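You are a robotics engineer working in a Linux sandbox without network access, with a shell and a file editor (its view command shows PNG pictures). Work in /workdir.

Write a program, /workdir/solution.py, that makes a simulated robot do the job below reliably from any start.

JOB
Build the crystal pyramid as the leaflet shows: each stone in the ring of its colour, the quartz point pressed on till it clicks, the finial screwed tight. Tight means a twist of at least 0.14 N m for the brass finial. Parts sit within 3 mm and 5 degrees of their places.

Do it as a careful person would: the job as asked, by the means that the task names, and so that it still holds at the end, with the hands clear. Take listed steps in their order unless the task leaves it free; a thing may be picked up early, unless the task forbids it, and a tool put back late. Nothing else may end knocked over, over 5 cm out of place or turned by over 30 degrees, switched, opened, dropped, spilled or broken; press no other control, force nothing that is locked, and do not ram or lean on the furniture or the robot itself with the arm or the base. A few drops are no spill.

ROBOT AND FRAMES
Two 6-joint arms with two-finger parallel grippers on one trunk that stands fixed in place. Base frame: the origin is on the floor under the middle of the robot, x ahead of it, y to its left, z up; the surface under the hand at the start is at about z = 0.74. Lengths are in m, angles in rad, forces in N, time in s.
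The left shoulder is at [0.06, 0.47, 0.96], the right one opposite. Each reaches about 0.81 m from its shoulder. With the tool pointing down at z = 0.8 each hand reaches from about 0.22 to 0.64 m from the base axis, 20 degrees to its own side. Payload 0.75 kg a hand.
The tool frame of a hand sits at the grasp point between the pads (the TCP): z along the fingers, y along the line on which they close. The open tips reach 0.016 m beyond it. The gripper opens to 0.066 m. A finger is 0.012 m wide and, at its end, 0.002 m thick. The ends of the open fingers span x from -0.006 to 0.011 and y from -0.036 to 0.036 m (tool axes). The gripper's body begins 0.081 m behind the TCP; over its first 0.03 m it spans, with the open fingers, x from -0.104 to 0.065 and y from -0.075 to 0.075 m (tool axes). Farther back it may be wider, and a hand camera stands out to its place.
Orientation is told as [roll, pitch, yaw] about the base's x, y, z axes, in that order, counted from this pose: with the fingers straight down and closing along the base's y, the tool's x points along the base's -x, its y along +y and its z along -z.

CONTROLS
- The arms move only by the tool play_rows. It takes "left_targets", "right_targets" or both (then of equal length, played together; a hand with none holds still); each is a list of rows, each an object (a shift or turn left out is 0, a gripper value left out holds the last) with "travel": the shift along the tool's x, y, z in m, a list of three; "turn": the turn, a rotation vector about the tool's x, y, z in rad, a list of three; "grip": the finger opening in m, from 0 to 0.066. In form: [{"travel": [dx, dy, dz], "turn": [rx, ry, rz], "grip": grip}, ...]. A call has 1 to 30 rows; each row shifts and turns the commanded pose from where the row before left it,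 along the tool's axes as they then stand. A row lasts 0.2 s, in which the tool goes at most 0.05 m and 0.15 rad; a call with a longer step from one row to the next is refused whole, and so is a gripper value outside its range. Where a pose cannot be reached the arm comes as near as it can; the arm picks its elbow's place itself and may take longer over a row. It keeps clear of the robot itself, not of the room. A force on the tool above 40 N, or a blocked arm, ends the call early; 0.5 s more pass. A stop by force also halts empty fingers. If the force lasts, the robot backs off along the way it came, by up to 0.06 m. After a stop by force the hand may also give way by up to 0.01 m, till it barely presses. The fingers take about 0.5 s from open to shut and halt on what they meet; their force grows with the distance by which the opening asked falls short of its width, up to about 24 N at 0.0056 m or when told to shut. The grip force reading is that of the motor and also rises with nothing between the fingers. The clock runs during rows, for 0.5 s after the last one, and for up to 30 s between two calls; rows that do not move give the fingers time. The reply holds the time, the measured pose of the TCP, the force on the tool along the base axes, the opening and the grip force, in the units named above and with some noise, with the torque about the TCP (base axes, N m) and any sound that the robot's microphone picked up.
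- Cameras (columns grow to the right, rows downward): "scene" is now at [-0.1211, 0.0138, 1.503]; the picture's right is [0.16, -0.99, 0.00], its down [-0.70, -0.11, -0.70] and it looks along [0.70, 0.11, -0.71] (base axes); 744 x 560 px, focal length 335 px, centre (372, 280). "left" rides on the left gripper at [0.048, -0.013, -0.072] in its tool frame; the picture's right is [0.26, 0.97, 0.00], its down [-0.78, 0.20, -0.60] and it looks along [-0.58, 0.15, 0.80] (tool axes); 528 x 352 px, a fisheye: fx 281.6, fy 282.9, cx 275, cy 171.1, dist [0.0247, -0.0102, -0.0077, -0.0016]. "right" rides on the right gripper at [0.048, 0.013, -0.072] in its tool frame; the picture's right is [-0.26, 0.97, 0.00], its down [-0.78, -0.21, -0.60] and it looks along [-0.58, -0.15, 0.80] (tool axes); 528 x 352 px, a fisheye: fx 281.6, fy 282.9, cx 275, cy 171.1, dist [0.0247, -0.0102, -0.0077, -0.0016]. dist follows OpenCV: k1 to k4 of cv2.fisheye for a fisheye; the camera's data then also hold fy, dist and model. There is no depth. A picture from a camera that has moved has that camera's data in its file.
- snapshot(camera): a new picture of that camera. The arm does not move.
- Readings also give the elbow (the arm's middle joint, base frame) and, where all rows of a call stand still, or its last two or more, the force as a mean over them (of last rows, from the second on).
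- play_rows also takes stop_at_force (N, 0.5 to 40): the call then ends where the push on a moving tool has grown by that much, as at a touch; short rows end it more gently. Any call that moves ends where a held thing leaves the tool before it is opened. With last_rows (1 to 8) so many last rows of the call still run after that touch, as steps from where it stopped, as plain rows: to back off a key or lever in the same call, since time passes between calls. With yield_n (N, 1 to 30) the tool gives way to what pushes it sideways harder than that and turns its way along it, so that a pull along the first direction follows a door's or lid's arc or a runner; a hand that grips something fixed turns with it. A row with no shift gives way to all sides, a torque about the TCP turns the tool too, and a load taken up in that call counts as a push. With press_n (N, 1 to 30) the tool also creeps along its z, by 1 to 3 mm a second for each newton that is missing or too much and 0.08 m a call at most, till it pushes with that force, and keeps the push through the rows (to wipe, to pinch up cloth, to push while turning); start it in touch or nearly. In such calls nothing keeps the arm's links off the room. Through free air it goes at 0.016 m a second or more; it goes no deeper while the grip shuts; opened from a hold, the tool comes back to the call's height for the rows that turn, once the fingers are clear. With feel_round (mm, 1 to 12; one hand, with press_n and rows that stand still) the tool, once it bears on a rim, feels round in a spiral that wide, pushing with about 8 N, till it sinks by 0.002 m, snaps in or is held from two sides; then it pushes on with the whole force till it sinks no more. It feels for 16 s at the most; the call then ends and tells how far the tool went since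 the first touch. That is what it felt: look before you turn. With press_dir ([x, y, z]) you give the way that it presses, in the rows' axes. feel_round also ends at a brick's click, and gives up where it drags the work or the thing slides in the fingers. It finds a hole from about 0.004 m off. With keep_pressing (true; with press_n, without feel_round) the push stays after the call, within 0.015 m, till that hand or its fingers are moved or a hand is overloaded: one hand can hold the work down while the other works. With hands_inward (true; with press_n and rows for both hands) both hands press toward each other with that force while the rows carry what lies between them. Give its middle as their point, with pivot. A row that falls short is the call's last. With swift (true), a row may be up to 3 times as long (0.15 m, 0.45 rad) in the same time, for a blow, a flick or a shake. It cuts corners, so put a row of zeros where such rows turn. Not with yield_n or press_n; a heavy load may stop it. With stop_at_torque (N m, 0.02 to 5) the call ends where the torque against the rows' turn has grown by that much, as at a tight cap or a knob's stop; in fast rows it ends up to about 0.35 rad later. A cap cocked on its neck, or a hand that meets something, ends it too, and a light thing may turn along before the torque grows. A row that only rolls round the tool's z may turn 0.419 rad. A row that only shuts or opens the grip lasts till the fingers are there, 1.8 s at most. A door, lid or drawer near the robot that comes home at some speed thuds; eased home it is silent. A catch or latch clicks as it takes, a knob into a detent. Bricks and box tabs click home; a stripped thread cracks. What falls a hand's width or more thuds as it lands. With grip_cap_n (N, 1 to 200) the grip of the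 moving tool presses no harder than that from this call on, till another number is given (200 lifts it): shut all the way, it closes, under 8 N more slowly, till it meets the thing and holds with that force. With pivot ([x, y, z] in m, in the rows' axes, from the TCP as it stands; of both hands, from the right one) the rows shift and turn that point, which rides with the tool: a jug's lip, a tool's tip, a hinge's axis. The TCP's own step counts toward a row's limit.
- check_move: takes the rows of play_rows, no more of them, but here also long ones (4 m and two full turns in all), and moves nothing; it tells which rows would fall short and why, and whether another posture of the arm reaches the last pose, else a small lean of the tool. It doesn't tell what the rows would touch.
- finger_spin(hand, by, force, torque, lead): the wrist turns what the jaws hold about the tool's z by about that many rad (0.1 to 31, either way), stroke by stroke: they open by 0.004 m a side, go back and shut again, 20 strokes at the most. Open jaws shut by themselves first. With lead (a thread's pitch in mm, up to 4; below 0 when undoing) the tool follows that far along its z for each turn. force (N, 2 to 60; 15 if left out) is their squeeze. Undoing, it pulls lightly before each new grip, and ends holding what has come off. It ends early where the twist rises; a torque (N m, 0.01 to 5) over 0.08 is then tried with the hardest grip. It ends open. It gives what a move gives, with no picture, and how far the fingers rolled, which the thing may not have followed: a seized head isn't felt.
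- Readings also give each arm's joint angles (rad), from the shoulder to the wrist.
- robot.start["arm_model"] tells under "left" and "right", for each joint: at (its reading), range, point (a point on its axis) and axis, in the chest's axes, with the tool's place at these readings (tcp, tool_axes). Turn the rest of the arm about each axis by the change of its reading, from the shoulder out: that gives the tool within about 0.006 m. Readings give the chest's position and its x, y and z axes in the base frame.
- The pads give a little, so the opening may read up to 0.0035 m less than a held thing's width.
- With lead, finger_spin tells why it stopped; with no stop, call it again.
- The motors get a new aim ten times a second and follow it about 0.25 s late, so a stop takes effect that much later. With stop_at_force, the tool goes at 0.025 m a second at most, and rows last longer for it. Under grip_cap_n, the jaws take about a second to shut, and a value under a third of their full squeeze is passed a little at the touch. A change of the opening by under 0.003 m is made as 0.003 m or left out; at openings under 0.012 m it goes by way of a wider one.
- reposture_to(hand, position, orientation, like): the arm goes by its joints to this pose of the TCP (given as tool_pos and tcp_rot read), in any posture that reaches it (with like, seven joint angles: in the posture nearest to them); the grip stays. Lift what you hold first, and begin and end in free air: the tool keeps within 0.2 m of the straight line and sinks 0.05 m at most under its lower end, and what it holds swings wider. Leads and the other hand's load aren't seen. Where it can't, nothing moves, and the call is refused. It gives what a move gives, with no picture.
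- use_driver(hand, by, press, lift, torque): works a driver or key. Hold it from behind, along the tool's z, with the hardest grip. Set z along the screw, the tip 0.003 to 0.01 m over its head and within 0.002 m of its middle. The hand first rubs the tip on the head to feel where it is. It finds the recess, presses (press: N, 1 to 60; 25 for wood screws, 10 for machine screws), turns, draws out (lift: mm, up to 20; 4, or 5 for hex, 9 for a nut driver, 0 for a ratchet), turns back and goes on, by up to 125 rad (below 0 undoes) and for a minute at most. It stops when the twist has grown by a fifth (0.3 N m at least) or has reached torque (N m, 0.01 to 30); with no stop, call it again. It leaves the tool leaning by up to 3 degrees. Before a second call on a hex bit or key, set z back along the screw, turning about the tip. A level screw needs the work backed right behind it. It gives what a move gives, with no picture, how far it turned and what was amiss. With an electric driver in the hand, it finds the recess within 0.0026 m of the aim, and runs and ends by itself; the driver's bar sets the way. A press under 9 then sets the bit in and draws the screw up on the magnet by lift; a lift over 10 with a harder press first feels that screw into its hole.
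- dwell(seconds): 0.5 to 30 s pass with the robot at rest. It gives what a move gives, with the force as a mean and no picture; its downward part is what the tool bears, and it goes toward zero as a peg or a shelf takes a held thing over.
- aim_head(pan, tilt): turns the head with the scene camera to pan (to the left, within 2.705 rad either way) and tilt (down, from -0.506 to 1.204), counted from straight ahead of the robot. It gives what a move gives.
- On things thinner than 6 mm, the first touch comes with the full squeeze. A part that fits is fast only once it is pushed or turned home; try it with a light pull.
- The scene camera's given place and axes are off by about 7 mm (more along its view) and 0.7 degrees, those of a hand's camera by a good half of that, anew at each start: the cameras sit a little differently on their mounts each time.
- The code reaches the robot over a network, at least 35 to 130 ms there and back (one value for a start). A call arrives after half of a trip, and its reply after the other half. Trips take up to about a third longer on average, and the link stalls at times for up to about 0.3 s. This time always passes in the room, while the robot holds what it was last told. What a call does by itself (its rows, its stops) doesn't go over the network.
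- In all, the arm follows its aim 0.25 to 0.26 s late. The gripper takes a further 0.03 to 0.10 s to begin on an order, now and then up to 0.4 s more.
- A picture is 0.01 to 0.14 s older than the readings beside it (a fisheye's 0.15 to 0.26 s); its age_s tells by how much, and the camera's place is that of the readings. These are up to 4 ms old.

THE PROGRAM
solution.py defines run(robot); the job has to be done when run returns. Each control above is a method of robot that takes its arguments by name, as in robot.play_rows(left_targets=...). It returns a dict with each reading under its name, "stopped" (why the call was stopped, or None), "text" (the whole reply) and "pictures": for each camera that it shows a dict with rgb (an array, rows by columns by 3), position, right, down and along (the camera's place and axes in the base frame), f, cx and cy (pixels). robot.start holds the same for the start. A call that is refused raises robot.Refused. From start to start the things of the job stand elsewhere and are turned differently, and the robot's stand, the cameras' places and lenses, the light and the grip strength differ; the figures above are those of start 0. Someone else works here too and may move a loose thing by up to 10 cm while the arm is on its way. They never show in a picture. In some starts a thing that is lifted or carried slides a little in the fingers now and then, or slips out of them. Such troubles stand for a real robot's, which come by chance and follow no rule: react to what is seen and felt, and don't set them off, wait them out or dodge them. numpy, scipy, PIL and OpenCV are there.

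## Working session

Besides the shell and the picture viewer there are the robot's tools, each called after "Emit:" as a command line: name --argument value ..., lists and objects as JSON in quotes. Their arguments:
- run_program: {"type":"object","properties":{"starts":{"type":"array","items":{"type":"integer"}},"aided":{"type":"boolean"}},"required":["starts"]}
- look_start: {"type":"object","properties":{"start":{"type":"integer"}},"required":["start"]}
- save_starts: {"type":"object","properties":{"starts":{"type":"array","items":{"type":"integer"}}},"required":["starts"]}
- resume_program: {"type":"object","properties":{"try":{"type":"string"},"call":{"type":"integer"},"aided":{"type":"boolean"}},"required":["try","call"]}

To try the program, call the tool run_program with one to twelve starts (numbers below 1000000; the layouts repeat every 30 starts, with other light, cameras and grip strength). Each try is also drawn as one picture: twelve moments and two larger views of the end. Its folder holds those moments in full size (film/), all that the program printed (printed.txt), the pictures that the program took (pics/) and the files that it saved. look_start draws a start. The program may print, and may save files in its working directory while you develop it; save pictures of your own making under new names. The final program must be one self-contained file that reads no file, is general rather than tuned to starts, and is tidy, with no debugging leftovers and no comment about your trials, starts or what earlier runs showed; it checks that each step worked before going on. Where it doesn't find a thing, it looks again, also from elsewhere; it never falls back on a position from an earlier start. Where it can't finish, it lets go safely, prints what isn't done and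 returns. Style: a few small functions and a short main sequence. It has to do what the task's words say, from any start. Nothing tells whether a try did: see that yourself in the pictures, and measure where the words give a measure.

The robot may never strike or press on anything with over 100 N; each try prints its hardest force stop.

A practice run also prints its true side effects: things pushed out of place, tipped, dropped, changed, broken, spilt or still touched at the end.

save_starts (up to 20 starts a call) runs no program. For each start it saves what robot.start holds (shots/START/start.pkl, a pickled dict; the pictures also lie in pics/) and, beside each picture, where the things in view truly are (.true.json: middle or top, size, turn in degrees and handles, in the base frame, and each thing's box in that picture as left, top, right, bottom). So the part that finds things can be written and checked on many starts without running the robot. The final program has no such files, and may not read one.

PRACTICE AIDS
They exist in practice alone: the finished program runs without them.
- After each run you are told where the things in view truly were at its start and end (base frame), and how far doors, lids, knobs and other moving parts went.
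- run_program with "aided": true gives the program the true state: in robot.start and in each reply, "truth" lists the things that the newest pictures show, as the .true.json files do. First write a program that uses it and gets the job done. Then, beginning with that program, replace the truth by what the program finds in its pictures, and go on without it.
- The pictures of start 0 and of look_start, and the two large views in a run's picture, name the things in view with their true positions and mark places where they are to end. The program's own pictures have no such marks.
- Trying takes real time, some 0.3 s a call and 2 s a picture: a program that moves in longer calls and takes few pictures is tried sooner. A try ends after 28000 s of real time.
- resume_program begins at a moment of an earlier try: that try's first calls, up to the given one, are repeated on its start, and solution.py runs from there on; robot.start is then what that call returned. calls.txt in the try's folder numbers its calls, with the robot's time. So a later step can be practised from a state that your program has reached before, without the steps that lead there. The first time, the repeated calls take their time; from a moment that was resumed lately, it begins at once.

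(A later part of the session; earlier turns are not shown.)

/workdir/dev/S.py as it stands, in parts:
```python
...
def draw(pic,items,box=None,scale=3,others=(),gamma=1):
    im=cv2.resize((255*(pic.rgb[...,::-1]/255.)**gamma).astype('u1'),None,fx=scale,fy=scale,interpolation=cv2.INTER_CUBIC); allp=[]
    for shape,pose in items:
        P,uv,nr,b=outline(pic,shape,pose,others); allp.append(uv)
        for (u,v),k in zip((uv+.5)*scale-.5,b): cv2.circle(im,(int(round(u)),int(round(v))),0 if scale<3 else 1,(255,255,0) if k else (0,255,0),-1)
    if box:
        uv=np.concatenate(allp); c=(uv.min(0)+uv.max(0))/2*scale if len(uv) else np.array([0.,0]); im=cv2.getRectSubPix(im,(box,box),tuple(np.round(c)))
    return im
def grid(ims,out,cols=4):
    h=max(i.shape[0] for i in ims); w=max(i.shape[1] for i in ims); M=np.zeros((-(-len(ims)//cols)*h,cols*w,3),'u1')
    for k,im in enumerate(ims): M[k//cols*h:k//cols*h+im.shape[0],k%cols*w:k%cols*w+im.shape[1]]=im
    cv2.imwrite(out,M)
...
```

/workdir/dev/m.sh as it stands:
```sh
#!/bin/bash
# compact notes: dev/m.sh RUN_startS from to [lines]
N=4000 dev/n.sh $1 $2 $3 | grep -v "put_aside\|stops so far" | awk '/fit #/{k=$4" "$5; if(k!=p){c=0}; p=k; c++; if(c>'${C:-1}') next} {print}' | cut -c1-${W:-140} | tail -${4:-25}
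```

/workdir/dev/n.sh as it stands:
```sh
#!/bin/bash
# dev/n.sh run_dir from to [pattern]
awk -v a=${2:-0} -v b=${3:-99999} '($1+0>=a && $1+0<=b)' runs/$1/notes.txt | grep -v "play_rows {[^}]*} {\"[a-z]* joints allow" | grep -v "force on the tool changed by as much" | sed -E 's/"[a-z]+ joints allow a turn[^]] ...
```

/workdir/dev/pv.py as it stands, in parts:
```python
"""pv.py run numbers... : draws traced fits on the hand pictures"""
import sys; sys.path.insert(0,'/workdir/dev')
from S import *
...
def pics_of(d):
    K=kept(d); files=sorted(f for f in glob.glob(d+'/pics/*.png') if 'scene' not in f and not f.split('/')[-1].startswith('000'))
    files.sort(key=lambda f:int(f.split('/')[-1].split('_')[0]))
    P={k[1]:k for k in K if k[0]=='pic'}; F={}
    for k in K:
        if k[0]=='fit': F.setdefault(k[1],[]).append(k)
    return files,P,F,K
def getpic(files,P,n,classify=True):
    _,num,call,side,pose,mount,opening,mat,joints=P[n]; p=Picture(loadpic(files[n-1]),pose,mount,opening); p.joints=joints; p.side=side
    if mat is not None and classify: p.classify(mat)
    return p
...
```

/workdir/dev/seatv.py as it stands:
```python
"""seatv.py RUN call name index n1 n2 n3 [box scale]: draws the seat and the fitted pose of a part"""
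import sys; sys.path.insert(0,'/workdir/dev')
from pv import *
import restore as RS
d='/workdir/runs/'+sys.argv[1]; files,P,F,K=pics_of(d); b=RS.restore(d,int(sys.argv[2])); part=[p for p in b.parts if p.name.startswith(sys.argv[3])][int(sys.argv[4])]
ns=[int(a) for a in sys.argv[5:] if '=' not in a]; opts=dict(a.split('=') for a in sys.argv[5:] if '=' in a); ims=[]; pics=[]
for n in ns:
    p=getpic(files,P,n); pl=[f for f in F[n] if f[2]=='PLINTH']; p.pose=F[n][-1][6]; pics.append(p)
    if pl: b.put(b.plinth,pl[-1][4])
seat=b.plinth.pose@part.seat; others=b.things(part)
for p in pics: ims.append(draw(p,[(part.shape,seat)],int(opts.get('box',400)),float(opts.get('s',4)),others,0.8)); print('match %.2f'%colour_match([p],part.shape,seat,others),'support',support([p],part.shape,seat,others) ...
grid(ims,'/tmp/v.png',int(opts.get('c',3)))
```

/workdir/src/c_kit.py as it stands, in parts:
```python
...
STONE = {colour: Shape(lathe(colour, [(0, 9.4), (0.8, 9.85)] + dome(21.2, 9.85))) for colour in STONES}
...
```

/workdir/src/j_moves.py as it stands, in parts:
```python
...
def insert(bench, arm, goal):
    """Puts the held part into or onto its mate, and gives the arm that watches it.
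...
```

```bash
cd /workdir && cat src/b_shapes.py | sed -n 60,163p; python3 dev/seatv.py 019_start127 601 short 3 128 129 130 s=3
```

```text
def skin_points(solid):
    return np.concatenate([middle + ring(radius, 5 + int(radius / 0.0015)) @ axes_of(solid) for middle, radius in sections(solid, 0.005)])


def core_points(solid):
    return np.concatenate([middle + ring(0.7 * radius, int(radius / 0.002)) @ axes_of(solid) if radius > 0.007 else middle[None]
                           for middle, radius in sections(solid, 0.012)])


def slab_points(x0, x1, y0, y1, top, spacing=0.007):
    xs, ys = np.meshgrid(*[np.linspace(a, b, int((b - a) / spacing) + 2) for a, b in ((x0, x1), (y0, y1))])
    return np.c_[xs.ravel(), ys.ravel(), np.full(xs.size, top)]


def block_points(x0, x1, y0, y1, top):
    lid = slab_points(x0, x1, y0, y1, top)
    rim = lid[np.isin(lid[:, 0], (x0, x1)) | np.isin(lid[:, 1], (y0, y1))]
    return np.concatenate([lid] + [rim * (1, 1, share) for share in (0.1, 0.4, 0.7)])


def meets_solids(solids, eye, rays, margin=0.0):
    """Tells which of the stretches from eye to eye + ray pass through a frustum."""
    span = solids[:, 3:6] - solids[:, :3]
    length, axis, start = norm(span, axis=1), unit(span), eye - solids[:, :3]
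    slope = (solids[:, 7] - solids[:, 6]) / length
    height, rise = (start * axis).sum(1), rays @ axis.T + 1e-12
    radius = solids[:, 6] + slope * height + margin
    a = (rays * rays).sum(1)[:, None] - rise ** 2 * (1 + slope ** 2)
    b = rays @ start.T - rise * (height + slope * radius)
    c = (start * start).sum(1) - height ** 2 - radius ** 2
    ends = (-margin - height) / rise, (length + margin - height) / rise
    first, last = np.maximum(np.minimum(*ends), 0), np.minimum(np.maximum(*ends), 1)
    nearest = np.clip(-b / (a + 1e-15), first, last)
    inside = np.min([(a * t + 2 * b) * t + c for t in (first, last, nearest)], 0) < 0
    return (inside & (first < last)).any(1)


def side_edges(solid, eye):
    """The two lines along which a frustum's outline runs, seen from the eye."""
    axes, span = axes_of(solid), solid[3:6] - solid[:3]
    x, y, z = axes @ (eye - solid[:3])
    touch = (solid[6] + (solid[7] - solid[6]) / norm(span) * z) / max(np.hypot(x, y), 1e-9)
    if abs(touch) >= 1:
        return np.zeros((0, 6))
    angles = np.arctan2(y, x) + np.array([1, -1]) * np.arccos(touch)
    out = np.c_[np.cos(angles), np.sin(angles)] @ axes[:2]
    return np.concatenate([np.c_[middle + radius * out, unit(span + (solid[7] - solid[6]) * out)]
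                           for middle, radius in sections(solid, 0.002)])


def box_planes(x0, x1, y0, y1, z0, z1):
    """A box as rows of outward normal and offset, in millimetres."""
    return np.c_[np.r_[-np.eye(3), np.eye(3)], [-x0, -y0, -z0, x1, y1, z1]]


def box_edges(box):
    """Points along the edges of a box that is given in millimetres."""
    points = np.array(list(itertools.product(*(np.linspace(*box[k:k + 2], 7) for k in (0, 2, 4)))))
    return points[((points == box[::2]) | (points == box[1::2])).sum(1) >= 2] * MM


HAND_BOXES = [(-21, 21, -76, 76, -112, -81), (-32, 36, -40, 40, -260, -94), (20, 50, -17, 17, -92, -81), (-106, -20, -30, 30, -150, -100)]
FINGER_BOXES = [(-8, 12, -22, 22, -5, 17), (-20, 28, -40, 40, -81, -25)]
CAMERA_BOX = (-8, 8, -8, 8, -18, -3)
MOUNTS = {1: frame((0.0483, -0.0128, -0.0724), (-0.544, -0.4186, 1.2642)),
          -1: frame((0.0483, 0.0128, -0.0724), (-0.4487, -0.5822, 1.759))}
HAND_EDGES = np.concatenate([*map(box_edges, HAND_BOXES), *(carry(mount, box_edges(CAMERA_BOX))[::3] for mount in MOUNTS.values())])


def hand_blocks(opening, side=1):
    """The left (1) or right (-1) hand as convex blocks in the tool frame; the first four are the fingers."""
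    blocks = []
    for finger in (1, -1):
        inner = (0, -1, -0.1, -1.3)
        wedge = [inner, (-1, 0, 0.365, 7.4), (1, 0, 0.39, 11.6), (0, 1, 0.47, 10.4), *box_planes(-25, 30, -1, 26, -81, 17)]
        knuckle = [inner, (1, 0, 0.9, 0), *box_planes(-20, 30.5, 0, 26, -81, -24)]
        for planes in (np.array(wedge, float), np.array(knuckle, float)):
            planes[:, 3] += planes[:, 1] * opening / 2 / MM
            blocks.append(planes * (1, finger, 1, 1))
    camera = box_planes(*CAMERA_BOX)[:, :3] @ MOUNTS[side][:3, :3].T
    blocks += [*(box_planes(*box) for box in HAND_BOXES), np.c_[camera, box_planes(*CAMERA_BOX)[:, 3] + camera @ MOUNTS[side][:3, 3] / MM]]
    return [planes * (1, 1, 1, MM) / norm(planes[:, :3], axis=1, keepdims=True) for planes in blocks]


def meets_blocks(blocks, eye, rays, margin=0.0):
    """Tells which of the stretches from eye to eye + ray pass through a convex block."""
    met = np.zeros(len(rays), bool)
    for planes in blocks:
        rate = rays @ planes[:, :3].T + 1e-12
        crossing = (planes[:, 3] + margin - planes[:, :3] @ eye) / rate
        met |= np.where(rate < 0, crossing, 0).max(1).clip(0) < np.where(rate > 0, crossing, 1).min(1).clip(None, 1)
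    return met


def gaps_to_blocks(blocks, points):
    return np.min([(points @ planes[:, :3].T - planes[:, 3]).max(1) for planes in blocks], 0)


HAND = Shape()
HAND.blocks, HAND.skin = hand_blocks(0.02), np.concatenate([HAND_EDGES, *map(box_edges, FINGER_BOXES)])


(601, 'take_stock', '')
match 0.00 support 6.0 30
match 0.00 support 2.5 8
match 0.00 support 0.0 0
```

View /tmp/v.png

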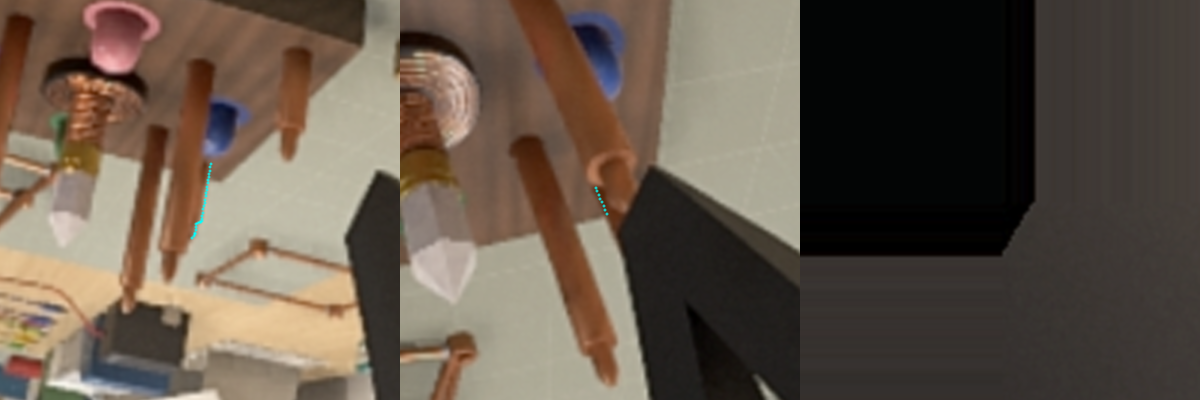

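```bash
cd /workdir && python3 dev/seatv.py 019_start127 601 purple 0 128 129 130 s=5; cp /tmp/v.png /tmp/v1.png; grep " fit #" runs/019_start127/notes.txt | awk '$1==601' | grep "purple" | cut -c1-110; python3 - <<'EOF'
import cv2
im=cv2.imread('/workdir/runs/019_start127/film.png'); print(im.shape)
EOF
ls runs/019_start127/film | head -20
```

```text
(601, 'take_stock', '')
match 0.95 support 6.0 76
match 0.95 support 5.5 39
match 0.96 support 5.5 64
 601  1177   fit #130 purple q0.69 c0.98 [-0.7 -0.9  1.5  6.8 -2.9 -0. ]
 601  1177   fit #130 purple q0.64 c0.98 [-0.7 -0.8  1.5  6.8 -5.4 -0. ]
 601  1177   fit #130 purple q0.69 c0.97 [ -0.6  -0.5  -0.3  85.  -55.1  10.8]
 601  1177   fit #130 purple q0.64 c0.96 [ -1.   -0.3   1.4  26.  -28.9   3.9]
 601  1177   fit #130 purple q0.66 c0.98 [ -0.5  -0.5  -0.3  35.8 -69.1   0.6]
 601  1177   fit #130 purple q0.70 c0.98 [ -0.6  -0.6  -0.1  64.7 -29.6  -0.7]
 601  1177   fit #130 purple q0.61 c0.98 [-0.7 -0.1  0.9 28.7 12.8 -0.1]
 601  1177   fit #130 purple q0.66 c0.98 [-0.3  0.1  0.9  4.8 37.   1.3]
 601  1177   fit #130 purple q0.70 c0.96 [ -0.8  -1.8   0.9 213.8  33.6 -25.6]
 601  1177   fit #130 purple q0.83 c0.96 [ -0.6  -1.6   0.7 219.2 -22.4  -6.9]
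 601  1177   fit #130 purple q0.78 c0.96 [  -0.5   -1.2   -1.   132.7 -135.6   54.9]
 601  1177   fit #130 purple q0.57 c0.97 [  -1.8   -0.3   -0.9  -41.3 -119.7    3. ]
 601  1177   fit #130 purple q0.49 c0.97 [  -0.4    0.2   -0.8   12.  -112.5   -9. ]
 601  1177   fit #130 purple q0.53 c0.97 [ -0.5  -0.2   0.1  32.1 -55.  -11.6]
 601  1177   fit #130 purple q0.61 c0.97 [  0.9   1.4   2.9 -87.7  49.1  22.9]
 601  1177   fit #130 purple q0.61 c0.97 [ 1.4 -0.6 -1.   7.9 82.3  7.3]
 601  1177   fit #130 purple q0.70 c0.97 [  0.9  -1.8  -1.6 221.9  56.3 -69. ]
 601  1177   fit #130 purple q0.76 c0.97 [ -0.6  -1.2  -1.  141.1  16.5 -20.9]
(1000, 1280, 3)
00_0s.png
01_55s.png
02_177s.png
03_289s.png
04_455s.png
05_854s.png
06_1061s.png
07_1390s.png
08_1637s.png
09_1962s.png
10_2480s.png
11_2643s.png
```

View /tmp/v1.png

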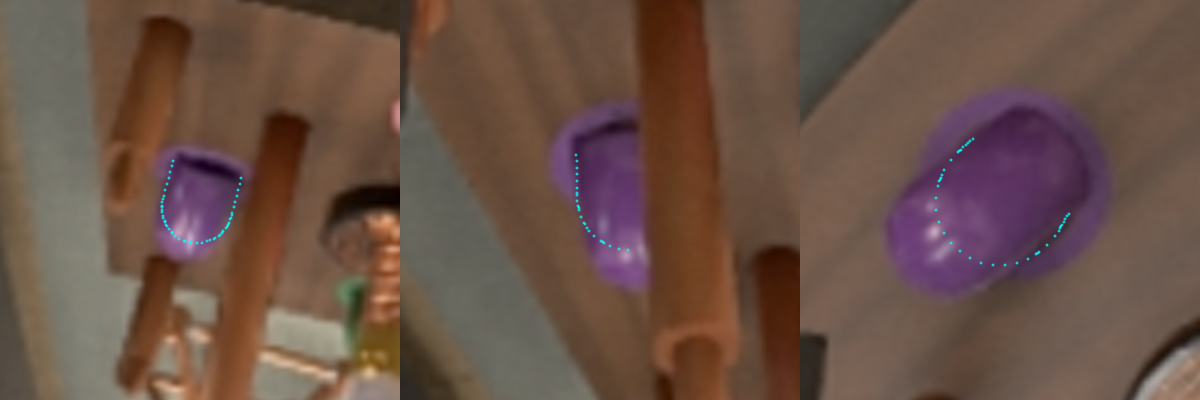

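```bash
cd /workdir && n=$(grep "TROUBLE the purple" runs/019_start185/notes.txt | head -1| awk '{print $1}'); grep -v " fit #" runs/019_start185/notes.txt | awk -v n=$n '$1>=n-75' | grep -v "put_aside\|look_around\|check_seat \(tall\|quartz\|blue\|pink\|short\|green\)" | cut -c1-130 | head -120 | awk 'NR<=75 || NR>=95'
```

```text
 440   870    touch  [-0.1  0.7 -1. ] z 23.64 [-0.2  0.4  2. ]
 441   871    touch  [-0.2  0.6  0.7] z 20.34 [0.2 0.4 2. ]
 442   872    grip 18.2
 443   874   insert left [402 124 756] 
 452   889    touch  [ 0.7  0.3 -0.9] z 27.65 [-0.1 -0.1  0.7]
 453   890    touch  [-0.3  0.8 -1.6] z 16.36 [-0.9  0.3  0.3]
 457   895  fit_part purple stone 
 457   895   seating purple stone ideal plan(3.4 left 30)
 457   895   seating purple stone  plan(4.5 left 30)
 457   895   pick left purple stone [ 0 -4 31] [459 491 740]
 465   910    touch  [-0.9  0.5  0.4] z 24.84 [-1.7  0.   0.5]
 466   912    touch  [ 1.7 -0.5  0.1] z 19.58 [-1.6 -0.4  1.4]
 467   912    grip 18.4
 468   915   insert left [339 182 756] 
 478   934    touch  [0.6 0.2 0.6] z 28.17 [-2.5  2.   1.5]
 479   935    touch MET [ 0.9 -0.1  9. ] z 26.08 [-0.7  0.8  2.7]
 479   935    check_landing left 
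 486   945    touch  [ 0.7 -0.9  0.7] z 28.35 [0.1 0.3 1.4]
 487   946    touch MET [-0.8  0.3  5.3] z 22.4 [-0.1 -3.6 -3. ]
 487   946    check_landing left 
 494   956    touch  [ 0.7  1.5 -1. ] z 26.68 [-3.1  2.6  4.2]
 495   957    touch  [-0.2 -4.7  4.3] z 21.52 [-1.4 -2.1  7.4]
 499   961   check_seat purple stone LOOSE [   1.7    0.     8.4   23.5 -111.2  -10.1]
 499   961   seating purple stone ideal plan(3.7 left -30)
 499   961   seating purple stone  plan(6.3 left -30)
 499   961   pick left purple stone [-8  0 29] [339 181 765]
 506   978    search purple stone  0.00@[186  21 765] 0.00@[186  21 765] 0.00@[186  21 765] 0.00@[186  21 765]
 509   982    touch  [-2.2  0.5 -1.3] z 48.7 [0.5 1.1 1.5]
 510   984    touch  [ 1.  -0.8  0.2] z 45.16 [-1.2  0.7  1.7]
 511   985    grip 0.0
 512   986    TROUBLE the purple stone is not in the fingers
 512   986  take_stock 
 533  1036   inspect 
 539  1053   resting purple stone  plan(3.9 left 0)
 539  1053   ferry purple stone 
 539  1053    resting purple stone  plan(3.9 left 0)
 539  1053    pick left purple stone [ 0  2 32] [343 186 765]
 546  1071     touch  [-0.3  0.4 -1.3] z 48.71 [0.2 0.2 2.5]
 547  1072     touch  [-0.8 -0.4  1. ] z 46.0 [-0.3  1.1  1.7]
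 548  1073     grip 0.0
 549  1074     TROUBLE the purple stone is not in the fingers
 549  1074  take_stock 
 570  1123   inspect 
 576  1139   resting purple stone  plan(3.7 left 0)
 576  1139   ferry purple stone 
 576  1139    resting purple stone  plan(3.7 left 0)
 576  1139    pick left purple stone [ 2 -1 32] [334 184 765]
 583  1164     touch  [-0.9 -0.9  0.3] z 50.37 [ 0.1 -0.6  1.4]
 584  1165     touch  [1.1 0.3 0.4] z 45.42 [-2.6  2.4  1.1]
 585  1166     grip 0.0
 586  1167     TROUBLE the purple stone is not in the fingers
 586  1167  take_stock 
 606  1213   inspect 
 612  1228   resting purple stone  plan(3.7 left 0)
 612  1228   ferry purple stone 
 612  1228    resting purple stone  plan(3.7 left 0)
 612  1228    pick left purple stone [-2  1 32] [337 186 765]
 619  1249     touch  [ 0.2 -0.  -0.9] z 49.29 [2.  0.3 1.6]
 620  1250     touch  [-0.6  0.2  0.2] z 45.39 [ 0.1 -0.3  2.5]
 621  1251     grip 0.0
 622  1252     TROUBLE the purple stone is not in the fingers
 622  1252  take_stock 
 643  1304   inspect 
 649  1320   resting purple stone  plan(5.0 left 0)
 649  1320   ferry purple stone 
 649  1320    resting purple stone  plan(5.0 left 0)
 649  1320    pick left purple stone [ 0 -2 32] [335 178 765]
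 654  1340     search purple stone  0.00@[187  31 765] 0.00@[187  31 765] 0.00@[187  31 765] 0.00@[187  31 765]
 657  1346     touch  [-0.  -1.2 -0.8] z 49.61 [ 0.  -0.1  0.7]
 658  1347     touch  [ 0.5  1.7 -0.5] z 44.94 [-0.1 -0.3  1.1]
 659  1348     grip 0.0
 660  1348     TROUBLE the purple stone is not in the fingers
 660  1348  take_stock 
 680  1394   inspect 
 686  1410   look_for purple stone 
 728  1500   insert left [411  51 750] 
 737  1517    touch  [-0.9 -0.8 -1.1] z 26.91 [-3.3  3.5  0.1]
 738  1518    touch MET [-0.9 -0.4 15.2] z 20.24 [-1.   0.7 -2.1]
 739  1520    touch  [ 1.  -0.7  9.4] z 14.41 [-2.2  1.5  0.8]
 744  1526  fit_part short post 
 744  1526   seating short post ideal plan(0.9 left 10)
 744  1526   seating short post  plan(1.6 left 0)
 744  1526   pick left short post [ 0 -2 44] [487 267 746]
 750  1541    touch  [-0.3 -0.1  1.8] z 44.76 [0.1 1.  1.8]
 751  1542    touch  [1.3 1.4 1.2] z 39.16 [-1.5  1.1  1.3]
 752  1543    touch  [ 0.8 -0.1  0.3] z 38.24 [-1.9  0.8  0.3]
 753  1544    grip 10.6
 754  1546   insert left [411 196 750] 
 763  1561    touch  [-1.5 -1.1 -0.2] z 27.52 [0.3 0.2 1.2]
 764  1563    touch MET [1.3 0.1 6. ] z 10.73 [-1.9  0.3  2.5]
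 769  1569  fit_part short post 
 769  1569   seating short post ideal plan(1.0 left 0)
 769  1569   seating short post  plan(1.7 left 0)
 769  1569   pick left short post [ 0 -2 44] [487 307 746]
 775  1582    touch  [ 0.7 -0.3  0.9] z 43.82 [0.1 0.4 1.2]
 776  1583    touch  [0.8 0.2 0.5] z 38.45 [-0.2  0.3  0.6]
 777  1584    grip 10.6
 778  1586   insert left [267 192 750] 
 787  1601    touch  [-0.3  1.2 -0.3] z 27.12 [-0.5  1.2  4. ]
 788  1603    touch MET [ 1.3 -2.2  8.5] z 13.02 [-0.5 -0.4 -0.8]
 789  1604    touch MET [-0.3 -0.   7.1] z 11.52 [-1.6  2.7 -0.1]
```

```bash
cd /workdir && awk '$1>=490 && $1<=546' runs/019_start185/notes.txt | grep "fit #\|search" | grep -v PLINTH | awk '{k=$1; c[k]++; if(c[k]<=4) print}' | cut -c1-120;  awk '$1>=686 && $1<=700' runs/019_start185/notes.txt | grep -v "fit #.*\(TALL\|QUARTZ\|blue\|pink\)" | awk '{k=$1 $3; c[k]++; if(c[k]<=4) print}' | cut -c1-120 | head -20; grep "check_seat purple" runs/019_start185/notes.txt | cut -c1-110
```

```text
 490   950    fit #106 purple q0.91 c0.81 [  0.2  -0.6   0.1 -22.5   0.7  -0.5]
 490   950    fit #106 purple q0.87 c0.83 [  0.1  -0.5  -0.2 -72.8   0.6  -0.1]
 492   953    fit #107 purple q0.86 c0.79 [  0.1  -0.8   0.4 -13.4  -0.1   0. ]
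 492   953    fit #107 purple q0.88 c0.79 [  0.   -0.8   0.4 -13.5   0.4  -0.2]
 499   961   fit #108 purple q0.50 c0.93 [0.3 0.1 0.3 1.4 1.5 0. ]
 499   961   fit #108 purple q0.49 c0.93 [0.2 0.1 0.3 0.3 1.3 0. ]
 499   961   fit #108 purple q0.82 c0.95 [  0.5   0.2   3.6 -83.7  58.6 -10. ]
 499   961   fit #108 purple q0.84 c0.96 [  0.3   0.2   3.3 -34.2  54.4  -6.2]
 506   978    fit #109 purple q0.44 c0.97 [ -5.7   4.3   0.7  -2.   -0.5 -17.6]
 506   978    fit #109 purple q0.50 c0.00 [ 9.3 -3.  -0.8 -0.   0.  -0.1]
 506   978    fit #109 purple q0.50 c0.00 [ 9.3 -3.  -0.8 -0.   0.  -0.1]
 506   978    fit #109 purple q0.50 c0.00 [ 9.3 -3.  -0.8 -0.   0.  -0.1]
 543  1065     fit #121 purple q0.53 c0.91 [ 2.6 -9.2 -0.   1.   0.3  8.9]
 686  1410    fit #168 PLINTH q0.85 c0.88 [ 0.4  0.1 -0.  -0.6 -0.4 -1.1]
 686  1410   look_for purple stone 
 686  1410    inspect 
 693  1432     fit #171 PLINTH q0.85 c0.88 [-0.  -0.2 -0.  -0.6 -0.7 -1.1]
 693  1432     fit #171 purple q0.48 c0.63 [-1.  -1.  -0.5  4.8 -6.2  0. ]
 693  1432     fit #171 purple q0.48 c0.67 [ 1.  -0.3 -0.8  1.7 10.2  0. ]
 693  1432     fit #171 purple q0.47 c0.63 [ -0.6  -0.1  -3.2 -14.5 -47.8   4.4]
 693  1432     check_seat purple stone FITTED [-1.  -1.  -0.5  4.8 -6.2  0. ]
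 693  1432   check_seat pink stone FITTED [-0.3  0.1  1.3 -1.  -3.5 -0. ]
 693  1432   check_seat blue stone FITTED [-0.2  0.1  0.4 -0.9 -2.4  0. ]
 693  1432   check_seat tall post FITTED [ 0.3  0.2  0.4 -2.8 -2.   0. ]
 693  1432  fit_part green stone 
 693  1432   seating green stone ideal plan(4.3 left 0)
 693  1432   seating green stone  plan(7.2 left 20)
 693  1432   pick left green stone [-2  1 32] [593 107 740]
 697  1446    fit #172 green q0.82 c0.98 [-2.2  1.1 -0.5 -0.1  0.1 -0. ]
 700  1450    touch  [-1.4 -0.4 -1. ] z 23.55 [-4.9  3.   2.1]
 499   961   check_seat purple stone LOOSE [   1.7    0.     8.4   23.5 -111.2  -10.1]
 693  1432     check_seat purple stone FITTED [-1.  -1.  -0.5  4.8 -6.2  0. ]
 830  1680   check_seat purple stone FITTED [0. 0. 0. 0. 0. 0.]
```

```bash
cd /workdir && python3 - <<'EOF'
import sys; sys.path.insert(0,'/workdir/dev')
from pv import *
d='/workdir/runs/019_start185'; files,P,F,K=pics_of(d); ims=[]
for n in (107,108,109,118,119,120,121,169,170,171):
    p=getpic(files,P,n); fs=[f for f in F.get(n,[]) if f[2]=='purple']
    if not fs: print('no',n); continue
    f=max(fs,key=lambda f:f[5]) if n!=109 else fs[0]; p.pose=f[6]
    im=draw(p,[(STONE['purple'],f[4])],300,2.5,gamma=0.8); cv2.putText(im,str(n),(5,18),0,0.6,(0,255,255),2); ims.append(im)
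grid(ims,'/tmp/v.png',5)
EOF
```

```text
no 118
no 119
no 120
```

View /tmp/v.png

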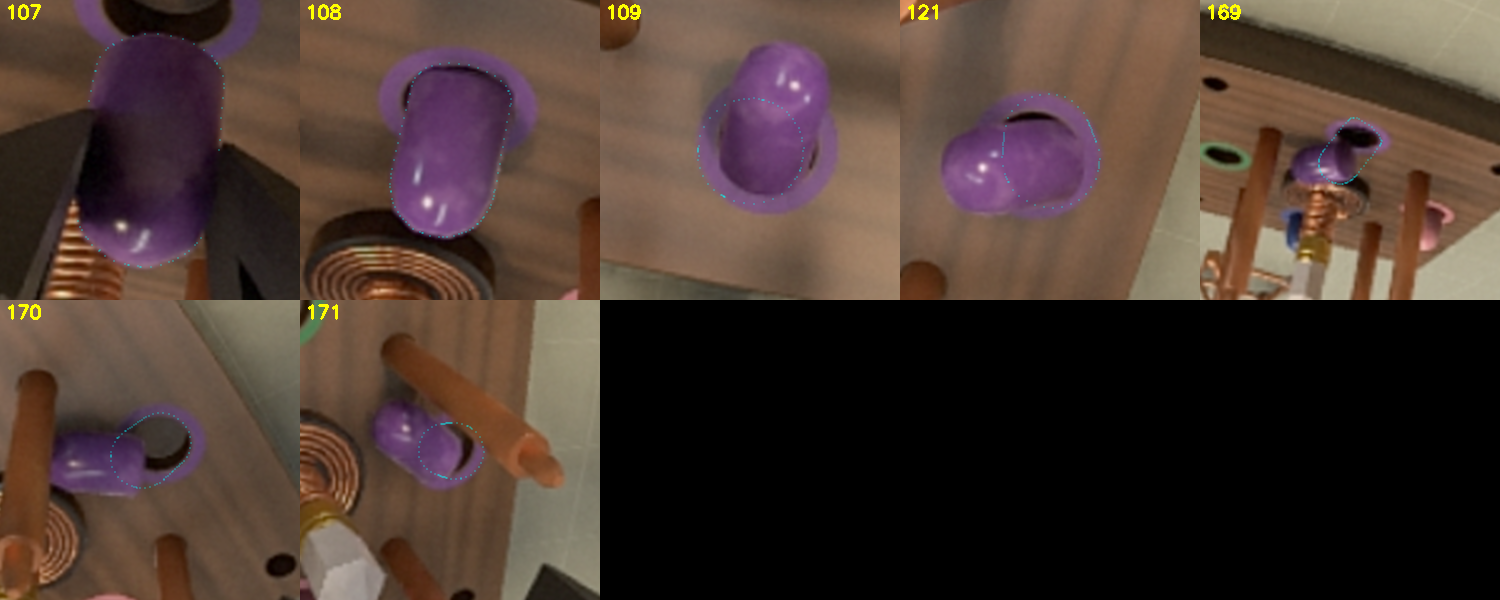

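```bash
cd /workdir && for s in 159 166 182; do echo == $s; f=runs/019_start$s/notes.txt; n=$(grep -m1 "fit_part finial" $f | awk '{print $1}'); e=$(grep -m1 "TROUBLE the finial" $f | awk '{print $1}'); awk -v n=$n -v e=$e '$1>=n && $1<=e' $f | grep -v "fit #.*\(TALL\|QUARTZ\|blue\|pink\|purple\|green\|SHORT\|PLINTH\)" | awk '/fit #/{k=$4" "$5; if(k==p) next; p=k} {print}' | sed 's/np.float64//; s/  */ /g' | cut -c1-125 | tail -32; done
```

```text
== 159
 759 1431 fit #156 PYRAMID q0.78 c0.85 [-0.8 -0.1 0.4 8. -2.5 0.7]
 759 1431 check_seat pyramid frame FITTED [-0.8 -0.1 0.4 8. -2.5 0.7]
 759 1431 fit_part finial 
 759 1431 seating finial ideal plan(1.0 left 0)
 759 1431 seating finial plan(inf None None)
 759 1431 ferry finial 
 759 1431 resting finial plan(3.2 right 10)
 759 1431 pick right finial [ 2 -1 25] [ 405 -255 740]
 760 1439 > play_rows {} {'stops so far': '2, the hardest at 44 N'}
 761 1446 > play_rows {} {'stops so far': '2, the hardest at 44 N'}
 762 1447 > play_rows {} {'stops so far': '2, the hardest at 44 N'}
 763 1448 > play_rows {} {'stops so far': '2, the hardest at 44 N'}
 764 1449 > play_rows {} {'stops so far': '2, the hardest at 44 N'}
 765 1449 fit #157 FINIAL q0.92 c0.98 [ 2.8 1.3 -0.1 0. -0. 0. ]
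 766 1450 > play_rows {} {'stops so far': '2, the hardest at 44 N'}
 767 1451 > play_rows {} {'stops so far': '2, the hardest at 44 N'}
 768 1454 > play_rows {'stop_at_force': 12} {'stops so far': '2, the hardest at 44 N'}
 768 1454 touch [1.9 0.9 0.5] z 18.39 [-0.5 0.3 2.7]
 769 1455 > play_rows {'stop_at_force': 8} {'stops so far': '2, the hardest at 44 N'}
 769 1455 touch [-1.5 -1. -0.9] z 11.99 [-0.3 -0.6 0.7]
 770 1456 > play_rows {} {'stops so far': '2, the hardest at 44 N'}
 770 1456 grip 25.7
 771 1458 > play_rows {} {'stopped': 'stopped in row 8 (right hand): the held thing left the tool; the commanded pose is now 
 771 1458 TROUBLE the finial has slipped out of the fingers
 771 1458 put_aside left 
 771 1458 put_aside right 
 771 1458 take_stock 
 771 1458 look_around 
== 166
 943 1906 touch [-0. -0.5 0.2] z 12.79 [-3.8 -0.5 1.1]
 944 1906 grip 25.7
 945 1909 insert left [387 138 916] 
 948 1914 fit #209 FINIAL q0.85 c0.97 [-0.2 -0.1 0.2 4.1 2.5 -0.4]
 948 1914 fit #209 PYRAMID q0.51 c0.80 [ 1.2 0.8 1.2 0.1 -2.4 -8.2]
 950 1916 fit #210 FINIAL q0.79 c0.95 [-0.2 -0.2 0.2 3.5 2.1 -0.3]
 950 1916 fit #210 PYRAMID q0.55 c0.85 [ -3.1 -0.6 0.1 -7.9 -34.4 11.2]
 952 1920 touch MET [0.5 0.1 4.8] z 194.11 [0.2 0.6 1.1]
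 952 1920 check_landing left 
 955 1922 fit #212 FINIAL q0.88 c0.96 [-0.1 -0.1 0.2 1.6 0.8 -0.3]
 955 1922 fit #212 PYRAMID q0.56 c0.81 [ -3.9 -0.1 1.1 0.4 -52. 3.2]
 957 1924 fit #213 FINIAL q0.86 c0.96 [-0.2 0. 0.3 4.6 2.7 -0.3]
 957 1924 fit #213 PYRAMID q0.54 c0.79 [ -3.9 -0.7 0.4 3.1 -42.3 4.1]
 959 1928 touch MET [-0. -0.5 4.4] z 193.75 [-1.1 1.5 2. ]
 959 1928 check_landing left 
 962 1930 fit #215 FINIAL q0.90 c0.95 [-0.2 -0.1 0.3 5.3 3. -0.3]
 962 1930 fit #215 PYRAMID q0.61 c0.73 [ -4.4 -0.3 1.9 -2.9 -56.5 8.9]
 964 1933 fit #216 FINIAL q0.85 c0.96 [-0.2 -0. 0.4 5.7 3.2 -0.3]
 964 1933 fit #216 PYRAMID q0.52 c0.82 [ -3.3 -1.1 -0.5 12.1 -37.6 1.9]
 966 1936 touch [-0.1 -0.4 4.4] z 193.72 [-1.7 1.5 8.9]
 967 1938 touch MET [ 7.8 10. 1.5] z 173.78 [1.4 0.5 3.6]
 967 1938 screw_tight left 
 968 1945 rolled roll (-2.1,) [-2.5 -1.4 0.6] z 174.41 [-0.5 1.5 -1. ] j6 -2.10 T -0.02 gf 33 
 970 1946 fit #217 PYRAMID q0.42 c0.73 [ -0. 0.2 0.1 -6.4 0.1 -34. ]
 970 1946 fit #217 FINIAL q0.36 c0.00 [ 0.1 0.1 0.3 -0.3 0.6 0. ]
 974 1950 fit #218 FINIAL q0.46 c0.00 [ -1.9 -2.4 3.7 13.6 -10.9 0. ]
 974 1950 check_seat finial NONE 
 974 1950 TROUBLE the finial is not to be seen
 974 1950 put_aside left 
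 974 1950 put_aside right 
 974 1950 take_stock 
 974 1950 look_around 
== 182
 865 1647 rolled roll (-2.1,) [-1.7 -1.4 -0.8] z 175.77 [ 0.4 -0.1 7.2] j6 -2.08 T 0.11 gf 27 
 867 1648 fit #167 PYRAMID q0.75 c0.89 [ 0.3 0.7 2.6 4. -1.1 -1.1]
 867 1648 fit #167 FINIAL q0.91 c0.98 [-0.1 -0. -0.8 0.1 -0.4 -0. ]
 867 1648 gap 1.91
 869 1656 rolled roll (2.1,) [2.6 0.5 1.7] z 184.95 [ 2.4 -2.3 -1.4] j6 2.10 T -0.01 gf 0 
 871 1659 grip 26.4
 872 1661 > play_rows {'stop_at_torque': 0.17} {'stopped': 'stopped in row 6 (left hand): the torque grew by the amount asked
 872 1661 rolled roll (-2.1,) stopped in row 6 (left hand): the torque grew by the amount asked; the commanded pose is now th
 874 1662 fit #168 PYRAMID q0.73 c0.97 [-0.1 0.8 0.3 4.1 -2.4 5.4]
 874 1662 fit #168 FINIAL q0.81 c0.98 [ 0.1 -0.2 0.5 1.2 0.5 0. ]
 874 1662 gap 0.27
 876 1665 rolled roll (2.1,) [-0.8 1. 1. ] z 186.22 [ 1.5 -0.4 -1.1] j6 2.10 T 0.01 gf 0 
 878 1668 grip 25.2
 878 1668 wring left 
 879 1669 rolled roll ((2.0661695856718136),) [ 0.2 -0.3 0. ] z 179.59 [-0.9 0.9 6.8] j6 2.09 T 0.10 gf 27 
 880 1670 rolled roll ((2.0261695856718136),) [0.3 0.2 0.1] z 179.69 [-1.5 0.3 8.9] j6 2.05 T 0.12 gf 27 
 881 1670 rolled roll ((1.9861695856718136),) [ 0.1 -0.1 -0. ] z 179.68 [-2.2 1.8 4.1] j6 2.01 T 0.08 gf 27 
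 882 1671 rolled roll ((1.9461695856718135),) [ 0. -0.1 0.1] z 179.77 [-1.8 0.1 6.6] j6 1.98 T 0.18 gf 27 
 883 1672 rolled roll ((1.9061695856718135),) [-0.8 0.6 -0.2] z 179.6 [-1.1 1.2 5.5] j6 1.94 T 0.20 gf 27 
 884 1673 rolled roll ((1.8661695856718135),) [ 0.2 -0.4 -0.3] z 179.29 [ 0.2 -1.9 9.7] j6 1.90 T 0.16 gf 27 
 885 1673 rolled roll ((1.8261695856718134),) [-0.1 -0.1 -0. ] z 179.28 [-1.5 1.1 7. ] j6 1.86 T 0.24 gf 27 
 886 1674 rolled roll ((1.7861695856718134),) [ 0.1 -0.2 0.2] z 179.49 [-1.4 1.1 7.3] j6 1.82 T 0.25 gf 26 
 887 1675 rolled roll ((1.7461695856718134),) [-0.5 -0.6 -0.1] z 179.39 [-1.3 0.6 6.3] j6 1.76 T 0.09 gf 27 
 888 1676 rolled roll ((1.7061695856718133),) [-0.3 -0.3 0. ] z 179.39 [-1.6 0.8 6.8] j6 1.73 T 0.15 gf 27 
 889 1676 rolled roll ((1.6661695856718133),) [-0.2 -0.6 0. ] z 179.4 [-2.2 1. 5.5] j6 1.69 T 0.20 gf 27 
 890 1677 rolled roll ((1.6261695856718132),) [-0.2 -0.1 0. ] z 179.4 [-1.9 -0.1 5.3] j6 1.66 T 0.19 gf 27 
 891 1679 > play_rows {} {'stopped': 'stopped in row 1 (left hand): the held thing left the tool; the commanded pose is now t
 891 1679 TROUBLE the finial has slipped out of the fingers
 891 1679 put_aside left 
 891 1679 put_aside right 
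 891 1679 take_stock 
 891 1679 look_around 
```

```bash
cd /workdir && f=runs/019_start166/notes.txt; n=$(grep -m1 "fit_part pyramid" $f | awk '{print $1}');  awk -v n=$n '$1>=n && $1<=945' $f | grep -v "fit #.*\(TALL\|QUARTZ\|blue\|pink\|purple\|green\|SHORT\)" | awk '/fit #/{k=$4" "$5; if(k==p) next; p=k} {print}' | sed 's/np.float64//; s/  */ /g' | cut -c1-125 | head -50; grep -n "hardest" runs/019_start159/notes.txt | head -2 | cut -c1-250
```

```text
 885 1804 fit #200 PLINTH q0.92 c0.94 [-0.8 -2. 0.7 -0.3 1.3 1. ]
 885 1804 fit #200 TIE q0.63 c0.98 [-0.4 -0.1 -0.2 -2.3 -0.7 2.5]
 885 1804 check_seat tie frame FITTED [-0.4 -0. -0.2 -2.2 -0.6 2.7]
 885 1804 fit_part pyramid frame 
 885 1804 seating pyramid frame ideal plan(0.7 left 0)
 885 1804 seating pyramid frame plan(inf None None)
 885 1804 ferry pyramid frame 
 885 1804 resting pyramid frame plan(6.2 right -10)
 885 1804 pick right pyramid frame [ 4 0 73] [ 316 -324 740]
 892 1818 fit #201 PYRAMID q0.85 c0.90 [ 0.7 0.2 1.8 -1. -1.1 -15.2]
 895 1823 touch [ 0.6 -0.5 1.8] z 69.57 [ 0.3 -0.5 2.1]
 896 1824 touch [ 0.3 -0.1 -0.1] z 62.67 [0.2 0.3 1.3]
 897 1825 grip 17.2
 898 1827 set_down right [327 -21 740] 
 904 1840 fit #202 PYRAMID q0.82 c0.96 [ 0.5 0.4 0.8 0.3 -5.6 -0.4]
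 906 1844 touch MET [-0.8 2.1 6. ] z 2.04 [-1. -2.4 -0.6]
 910 1848 fit #203 PYRAMID q0.78 c0.90 [0.7 0.6 0.9 0.2 0.6 8.7]
 910 1848 seating pyramid frame plan(1.4 left 10)
 910 1848 pick left pyramid frame [ 0 0 73] [326 -19 741]
 915 1862 fit #204 PYRAMID q0.77 c0.85 [ 1.8 -1.7 2.1 0.3 -0.5 -6.5]
 918 1867 touch [-0.9 -1.8 2.1] z 71.08 [ 0.5 -1.1 0.5]
 919 1868 touch [-0.3 1.2 -1.7] z 62.26 [-0.7 0.7 0.9]
 920 1869 grip 17.6
 921 1871 insert left [389 137 850] 
 924 1878 fit #205 PLINTH q0.82 c0.76 [ 1.6 2.5 -0.1 0.4 -0.1 -0.6]
 924 1878 fit #205 PYRAMID q0.73 c0.89 [-0.1 3.5 -0.8 58.7 4.5 13.6]
 926 1880 fit #206 PLINTH q0.86 c0.82 [-0.4 0.1 -0.1 0.6 0. -1.9]
 926 1880 fit #206 PYRAMID q0.76 c0.86 [-0.1 3.4 -0.9 53.4 3.1 13.2]
 928 1883 touch [-1.5 0.3 1.2] z 126.13 [ 0.5 -1. -0.6]
 929 1884 touch MET [ 1.4 -0.4 7. ] z 111.94 [-1.1 0. -0.9]
 933 1889 fit #207 PLINTH q0.84 c0.84 [-0.1 0.3 0.1 0.1 0.4 1.7]
 933 1889 fit #207 PYRAMID q0.66 c0.94 [ 0.3 -0.6 0.7 7.9 -0.3 1.6]
 933 1889 check_seat pyramid frame FITTED [ 0.2 -0.5 0.8 7.6 0.2 1.1]
 933 1889 fit_part finial 
 933 1889 seating finial ideal plan(1.0 left 0)
 933 1889 seating finial plan(1.4 left 0)
 933 1889 pick left finial [ 0 0 25] [542 441 740]
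 939 1899 fit #208 FINIAL q0.56 c0.98 [ 0.6 -1.7 -0.1 0. -0. -0. ]
 942 1904 touch [-1.8 -0.2 0.1] z 17.7 [-0.4 0.6 0.8]
 943 1906 touch [-0. -0.5 0.2] z 12.79 [-3.8 -0.5 1.1]
 944 1906 grip 25.7
 945 1909 insert left [387 138 916] 
238: 211   424    > play_rows {'press_n': 24.295005622036978} {'stopped': 'stopped in row 30 (left hand): the force on the tool passed its limit at 44 N (the readings are from after the stop); the commanded pose is now the measured one', 'stops so fa
239: 212   425    > reposture_to {} {'stops so far': '1, the hardest at 44 N'}
```

```bash
cd /workdir && python3 dev/pv.py 019_start166 207 209 210 216 s=1.5 c=2; dev/m.sh 019_start159 200 225 22
```

```text
 200 401 insert left [380 217 802] 
 203 406 fit #46 PLINTH q0.95 c0.89 [0.3 -1. -0.1 0.4 -1.3 -6.2]
 203 406 fit #46 QUARTZ q0.73 c0.89 [-0.2 0.1 0.9 -5. -15.8 -0. ]
 205 408 fit #47 PLINTH q0.95 c0.87 [0.2 2.3 -0.2 3.4 -2.1 6.1]
 205 408 fit #47 QUARTZ q0.69 c0.90 [-0.2 0.1 0.9 -5.5 -15.7 -0. ]
 207 411 touch [-0.6 0.2 -0.4] z 71.45 [0.1 2. 0.9]
 208 412 touch MET [1.4 -1.9 7.1] z 63.4 [-1.2 -0.2 4.8]
 208 412 click_home left 
 210 417 pressed push (26, 0) [-2.1 1. -0.6] z 62.82 [-1.5 1.6 11.6] j6 1.04 T 0.01 gf 33 
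 211 424 > play_rows {'press_n': 24.295005622036978} {'stopped': 'stopped in row 30 (left hand): the force on the tool passed its limit at 4
 212 425 pressed push (30, 0.004) [-1.4 1.4 -0.1] z 62.8 [-1.9 1.6 9.6] j6 1.05 T 0.01 gf 33 
 213 431 > play_rows {'press_n': 25.632190091307027} {'stopped': 'stopped in row 28 (left hand): the force on the tool passed its limit at 4
 214 432 pressed push (32, 0.007) [-3.6 2.9 -7.9] z 55.06 [-1.3 1.8 7.4] j6 1.07 T -0.02 gf 33 snap
 219 437 fit #48 PLINTH q0.93 c0.83 [0.6 -2. 0. 0.2 -2.1 0.1]
 219 437 fit #48 QUARTZ q0.70 c0.85 [-0.8 -0.2 -0. 8.7 -16.3 0. ]
 219 437 check_seat quartz point FITTED [-0.8 -0.2 -0. 8.7 -16.3 0. ]
 219 437 fit_part tall post 
 219 437 seating tall post ideal plan(1.2 left 0)
 219 437 seating tall post plan(3.8 left -10)
 219 437 pick left tall post [0 4 65] [585 239 746]
 224 446 fit #49 TALL_POST q0.82 c0.94 [2.6 -0.6 -0. -8.4 -23.5 -0. ]
```

View /tmp/v.png

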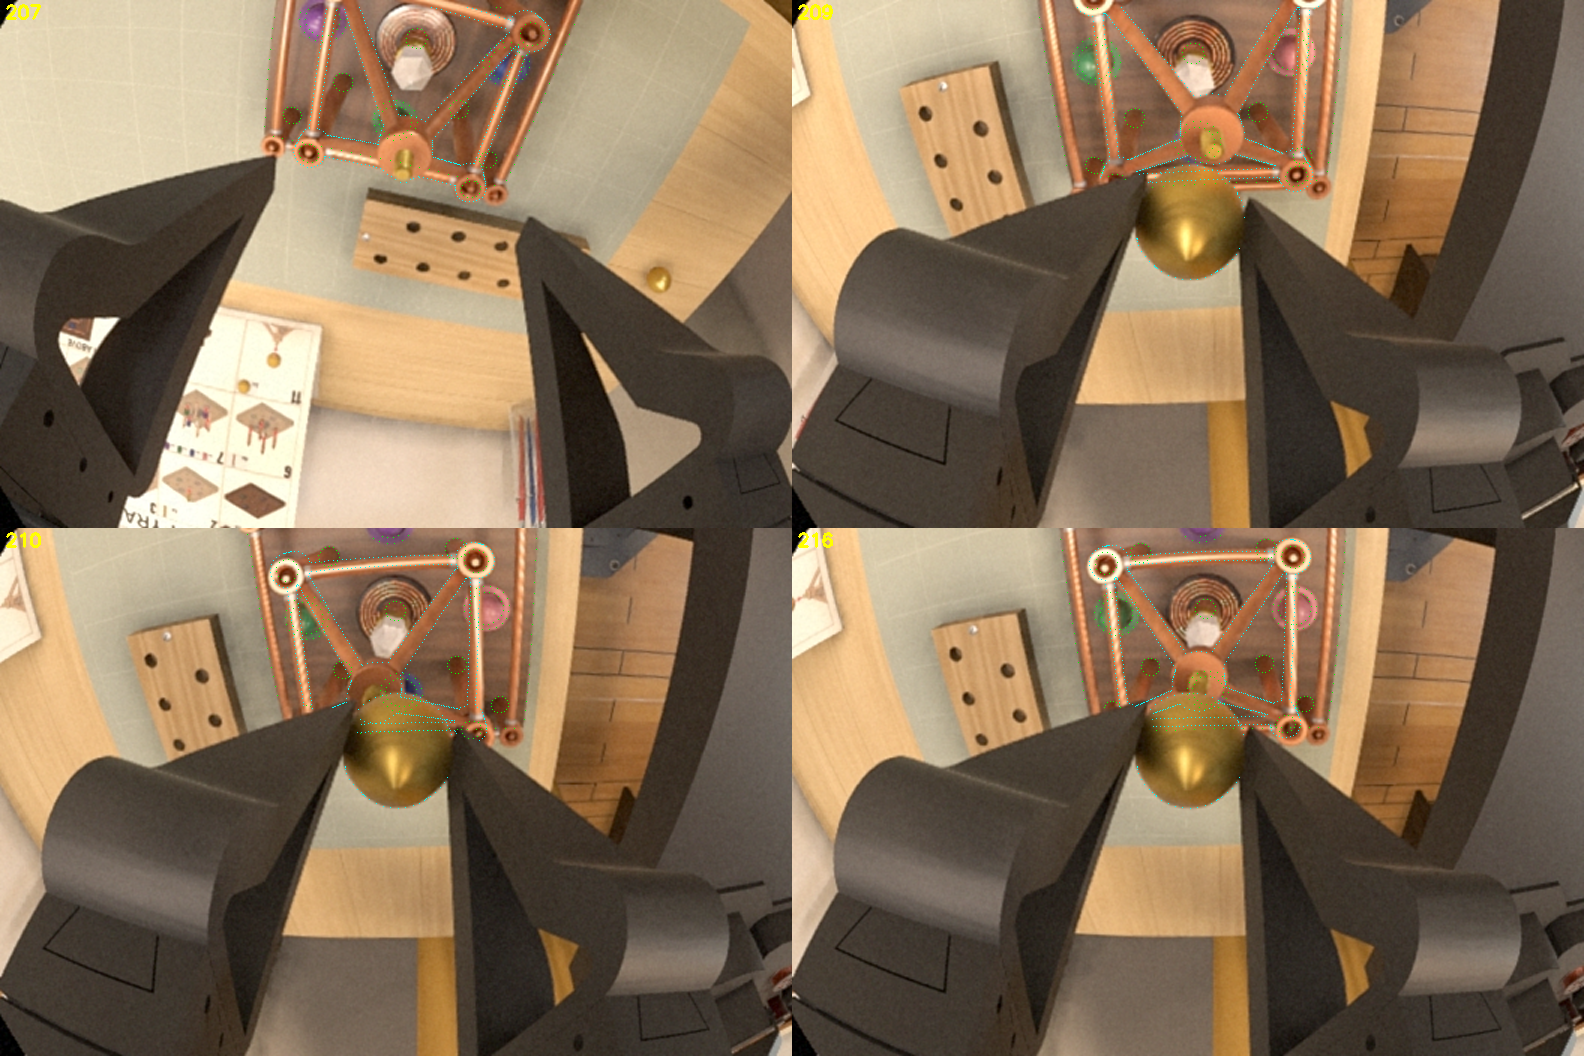

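```bash
cd /workdir && f=runs/019_start166/notes.txt; awk '$1>=966 && $1<=1110' $f | grep -v "fit #\|put_aside\|check_seat \(tall\|quartz\|blue\|pink\|short\|green\|purple\)" | sed 's/np.float64//; s/  */ /g' | cut -c1-145 | head -40; python3 dev/pv.py 019_start166 217 218 228 229 s=1.2 c=2
```

```text
 966 1936 touch [-0.1 -0.4 4.4] z 193.72 [-1.7 1.5 8.9]
 967 1938 touch MET [ 7.8 10. 1.5] z 173.78 [1.4 0.5 3.6]
 967 1938 screw_tight left 
 968 1945 rolled roll (-2.1,) [-2.5 -1.4 0.6] z 174.41 [-0.5 1.5 -1. ] j6 -2.10 T -0.02 gf 33 
 974 1950 check_seat finial NONE 
 974 1950 TROUBLE the finial is not to be seen
 974 1950 take_stock 
 974 1950 look_around 
 994 1996 inspect 
1000 2013 look_for finial 
1000 2013 inspect 
1010 2038 check_seat finial NONE 
1010 2038 search finial 0.40@[288 552 753]L 0.29@[326 546 755]L 0.25@[355 569 753]L 0.22@[293 543 754]L
1045 2116 check_seat pyramid frame FITTED [ 0. -0. 0. 0. 0. 0.]
1045 2116 fit_part finial 
1045 2116 TROUBLE the finial is not to be seen
1045 2116 take_stock 
1045 2116 look_around 
1065 2168 inspect 
1071 2186 look_for finial 
1071 2186 inspect 
1081 2210 check_seat finial NONE 
1081 2210 search finial 0.30@[339 546 755]L 0.22@[356 565 753]L 0.16@[311 533 754]L 0.13@[285 538 754]L
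1107 2279 check_seat pyramid frame FITTED [-0. -0. 0. 0. 0. -0.]
1107 2279 fit_part finial 
1107 2279 TROUBLE the finial is not to be seen
1107 2279 take_stock 
1107 2279 look_around 
```

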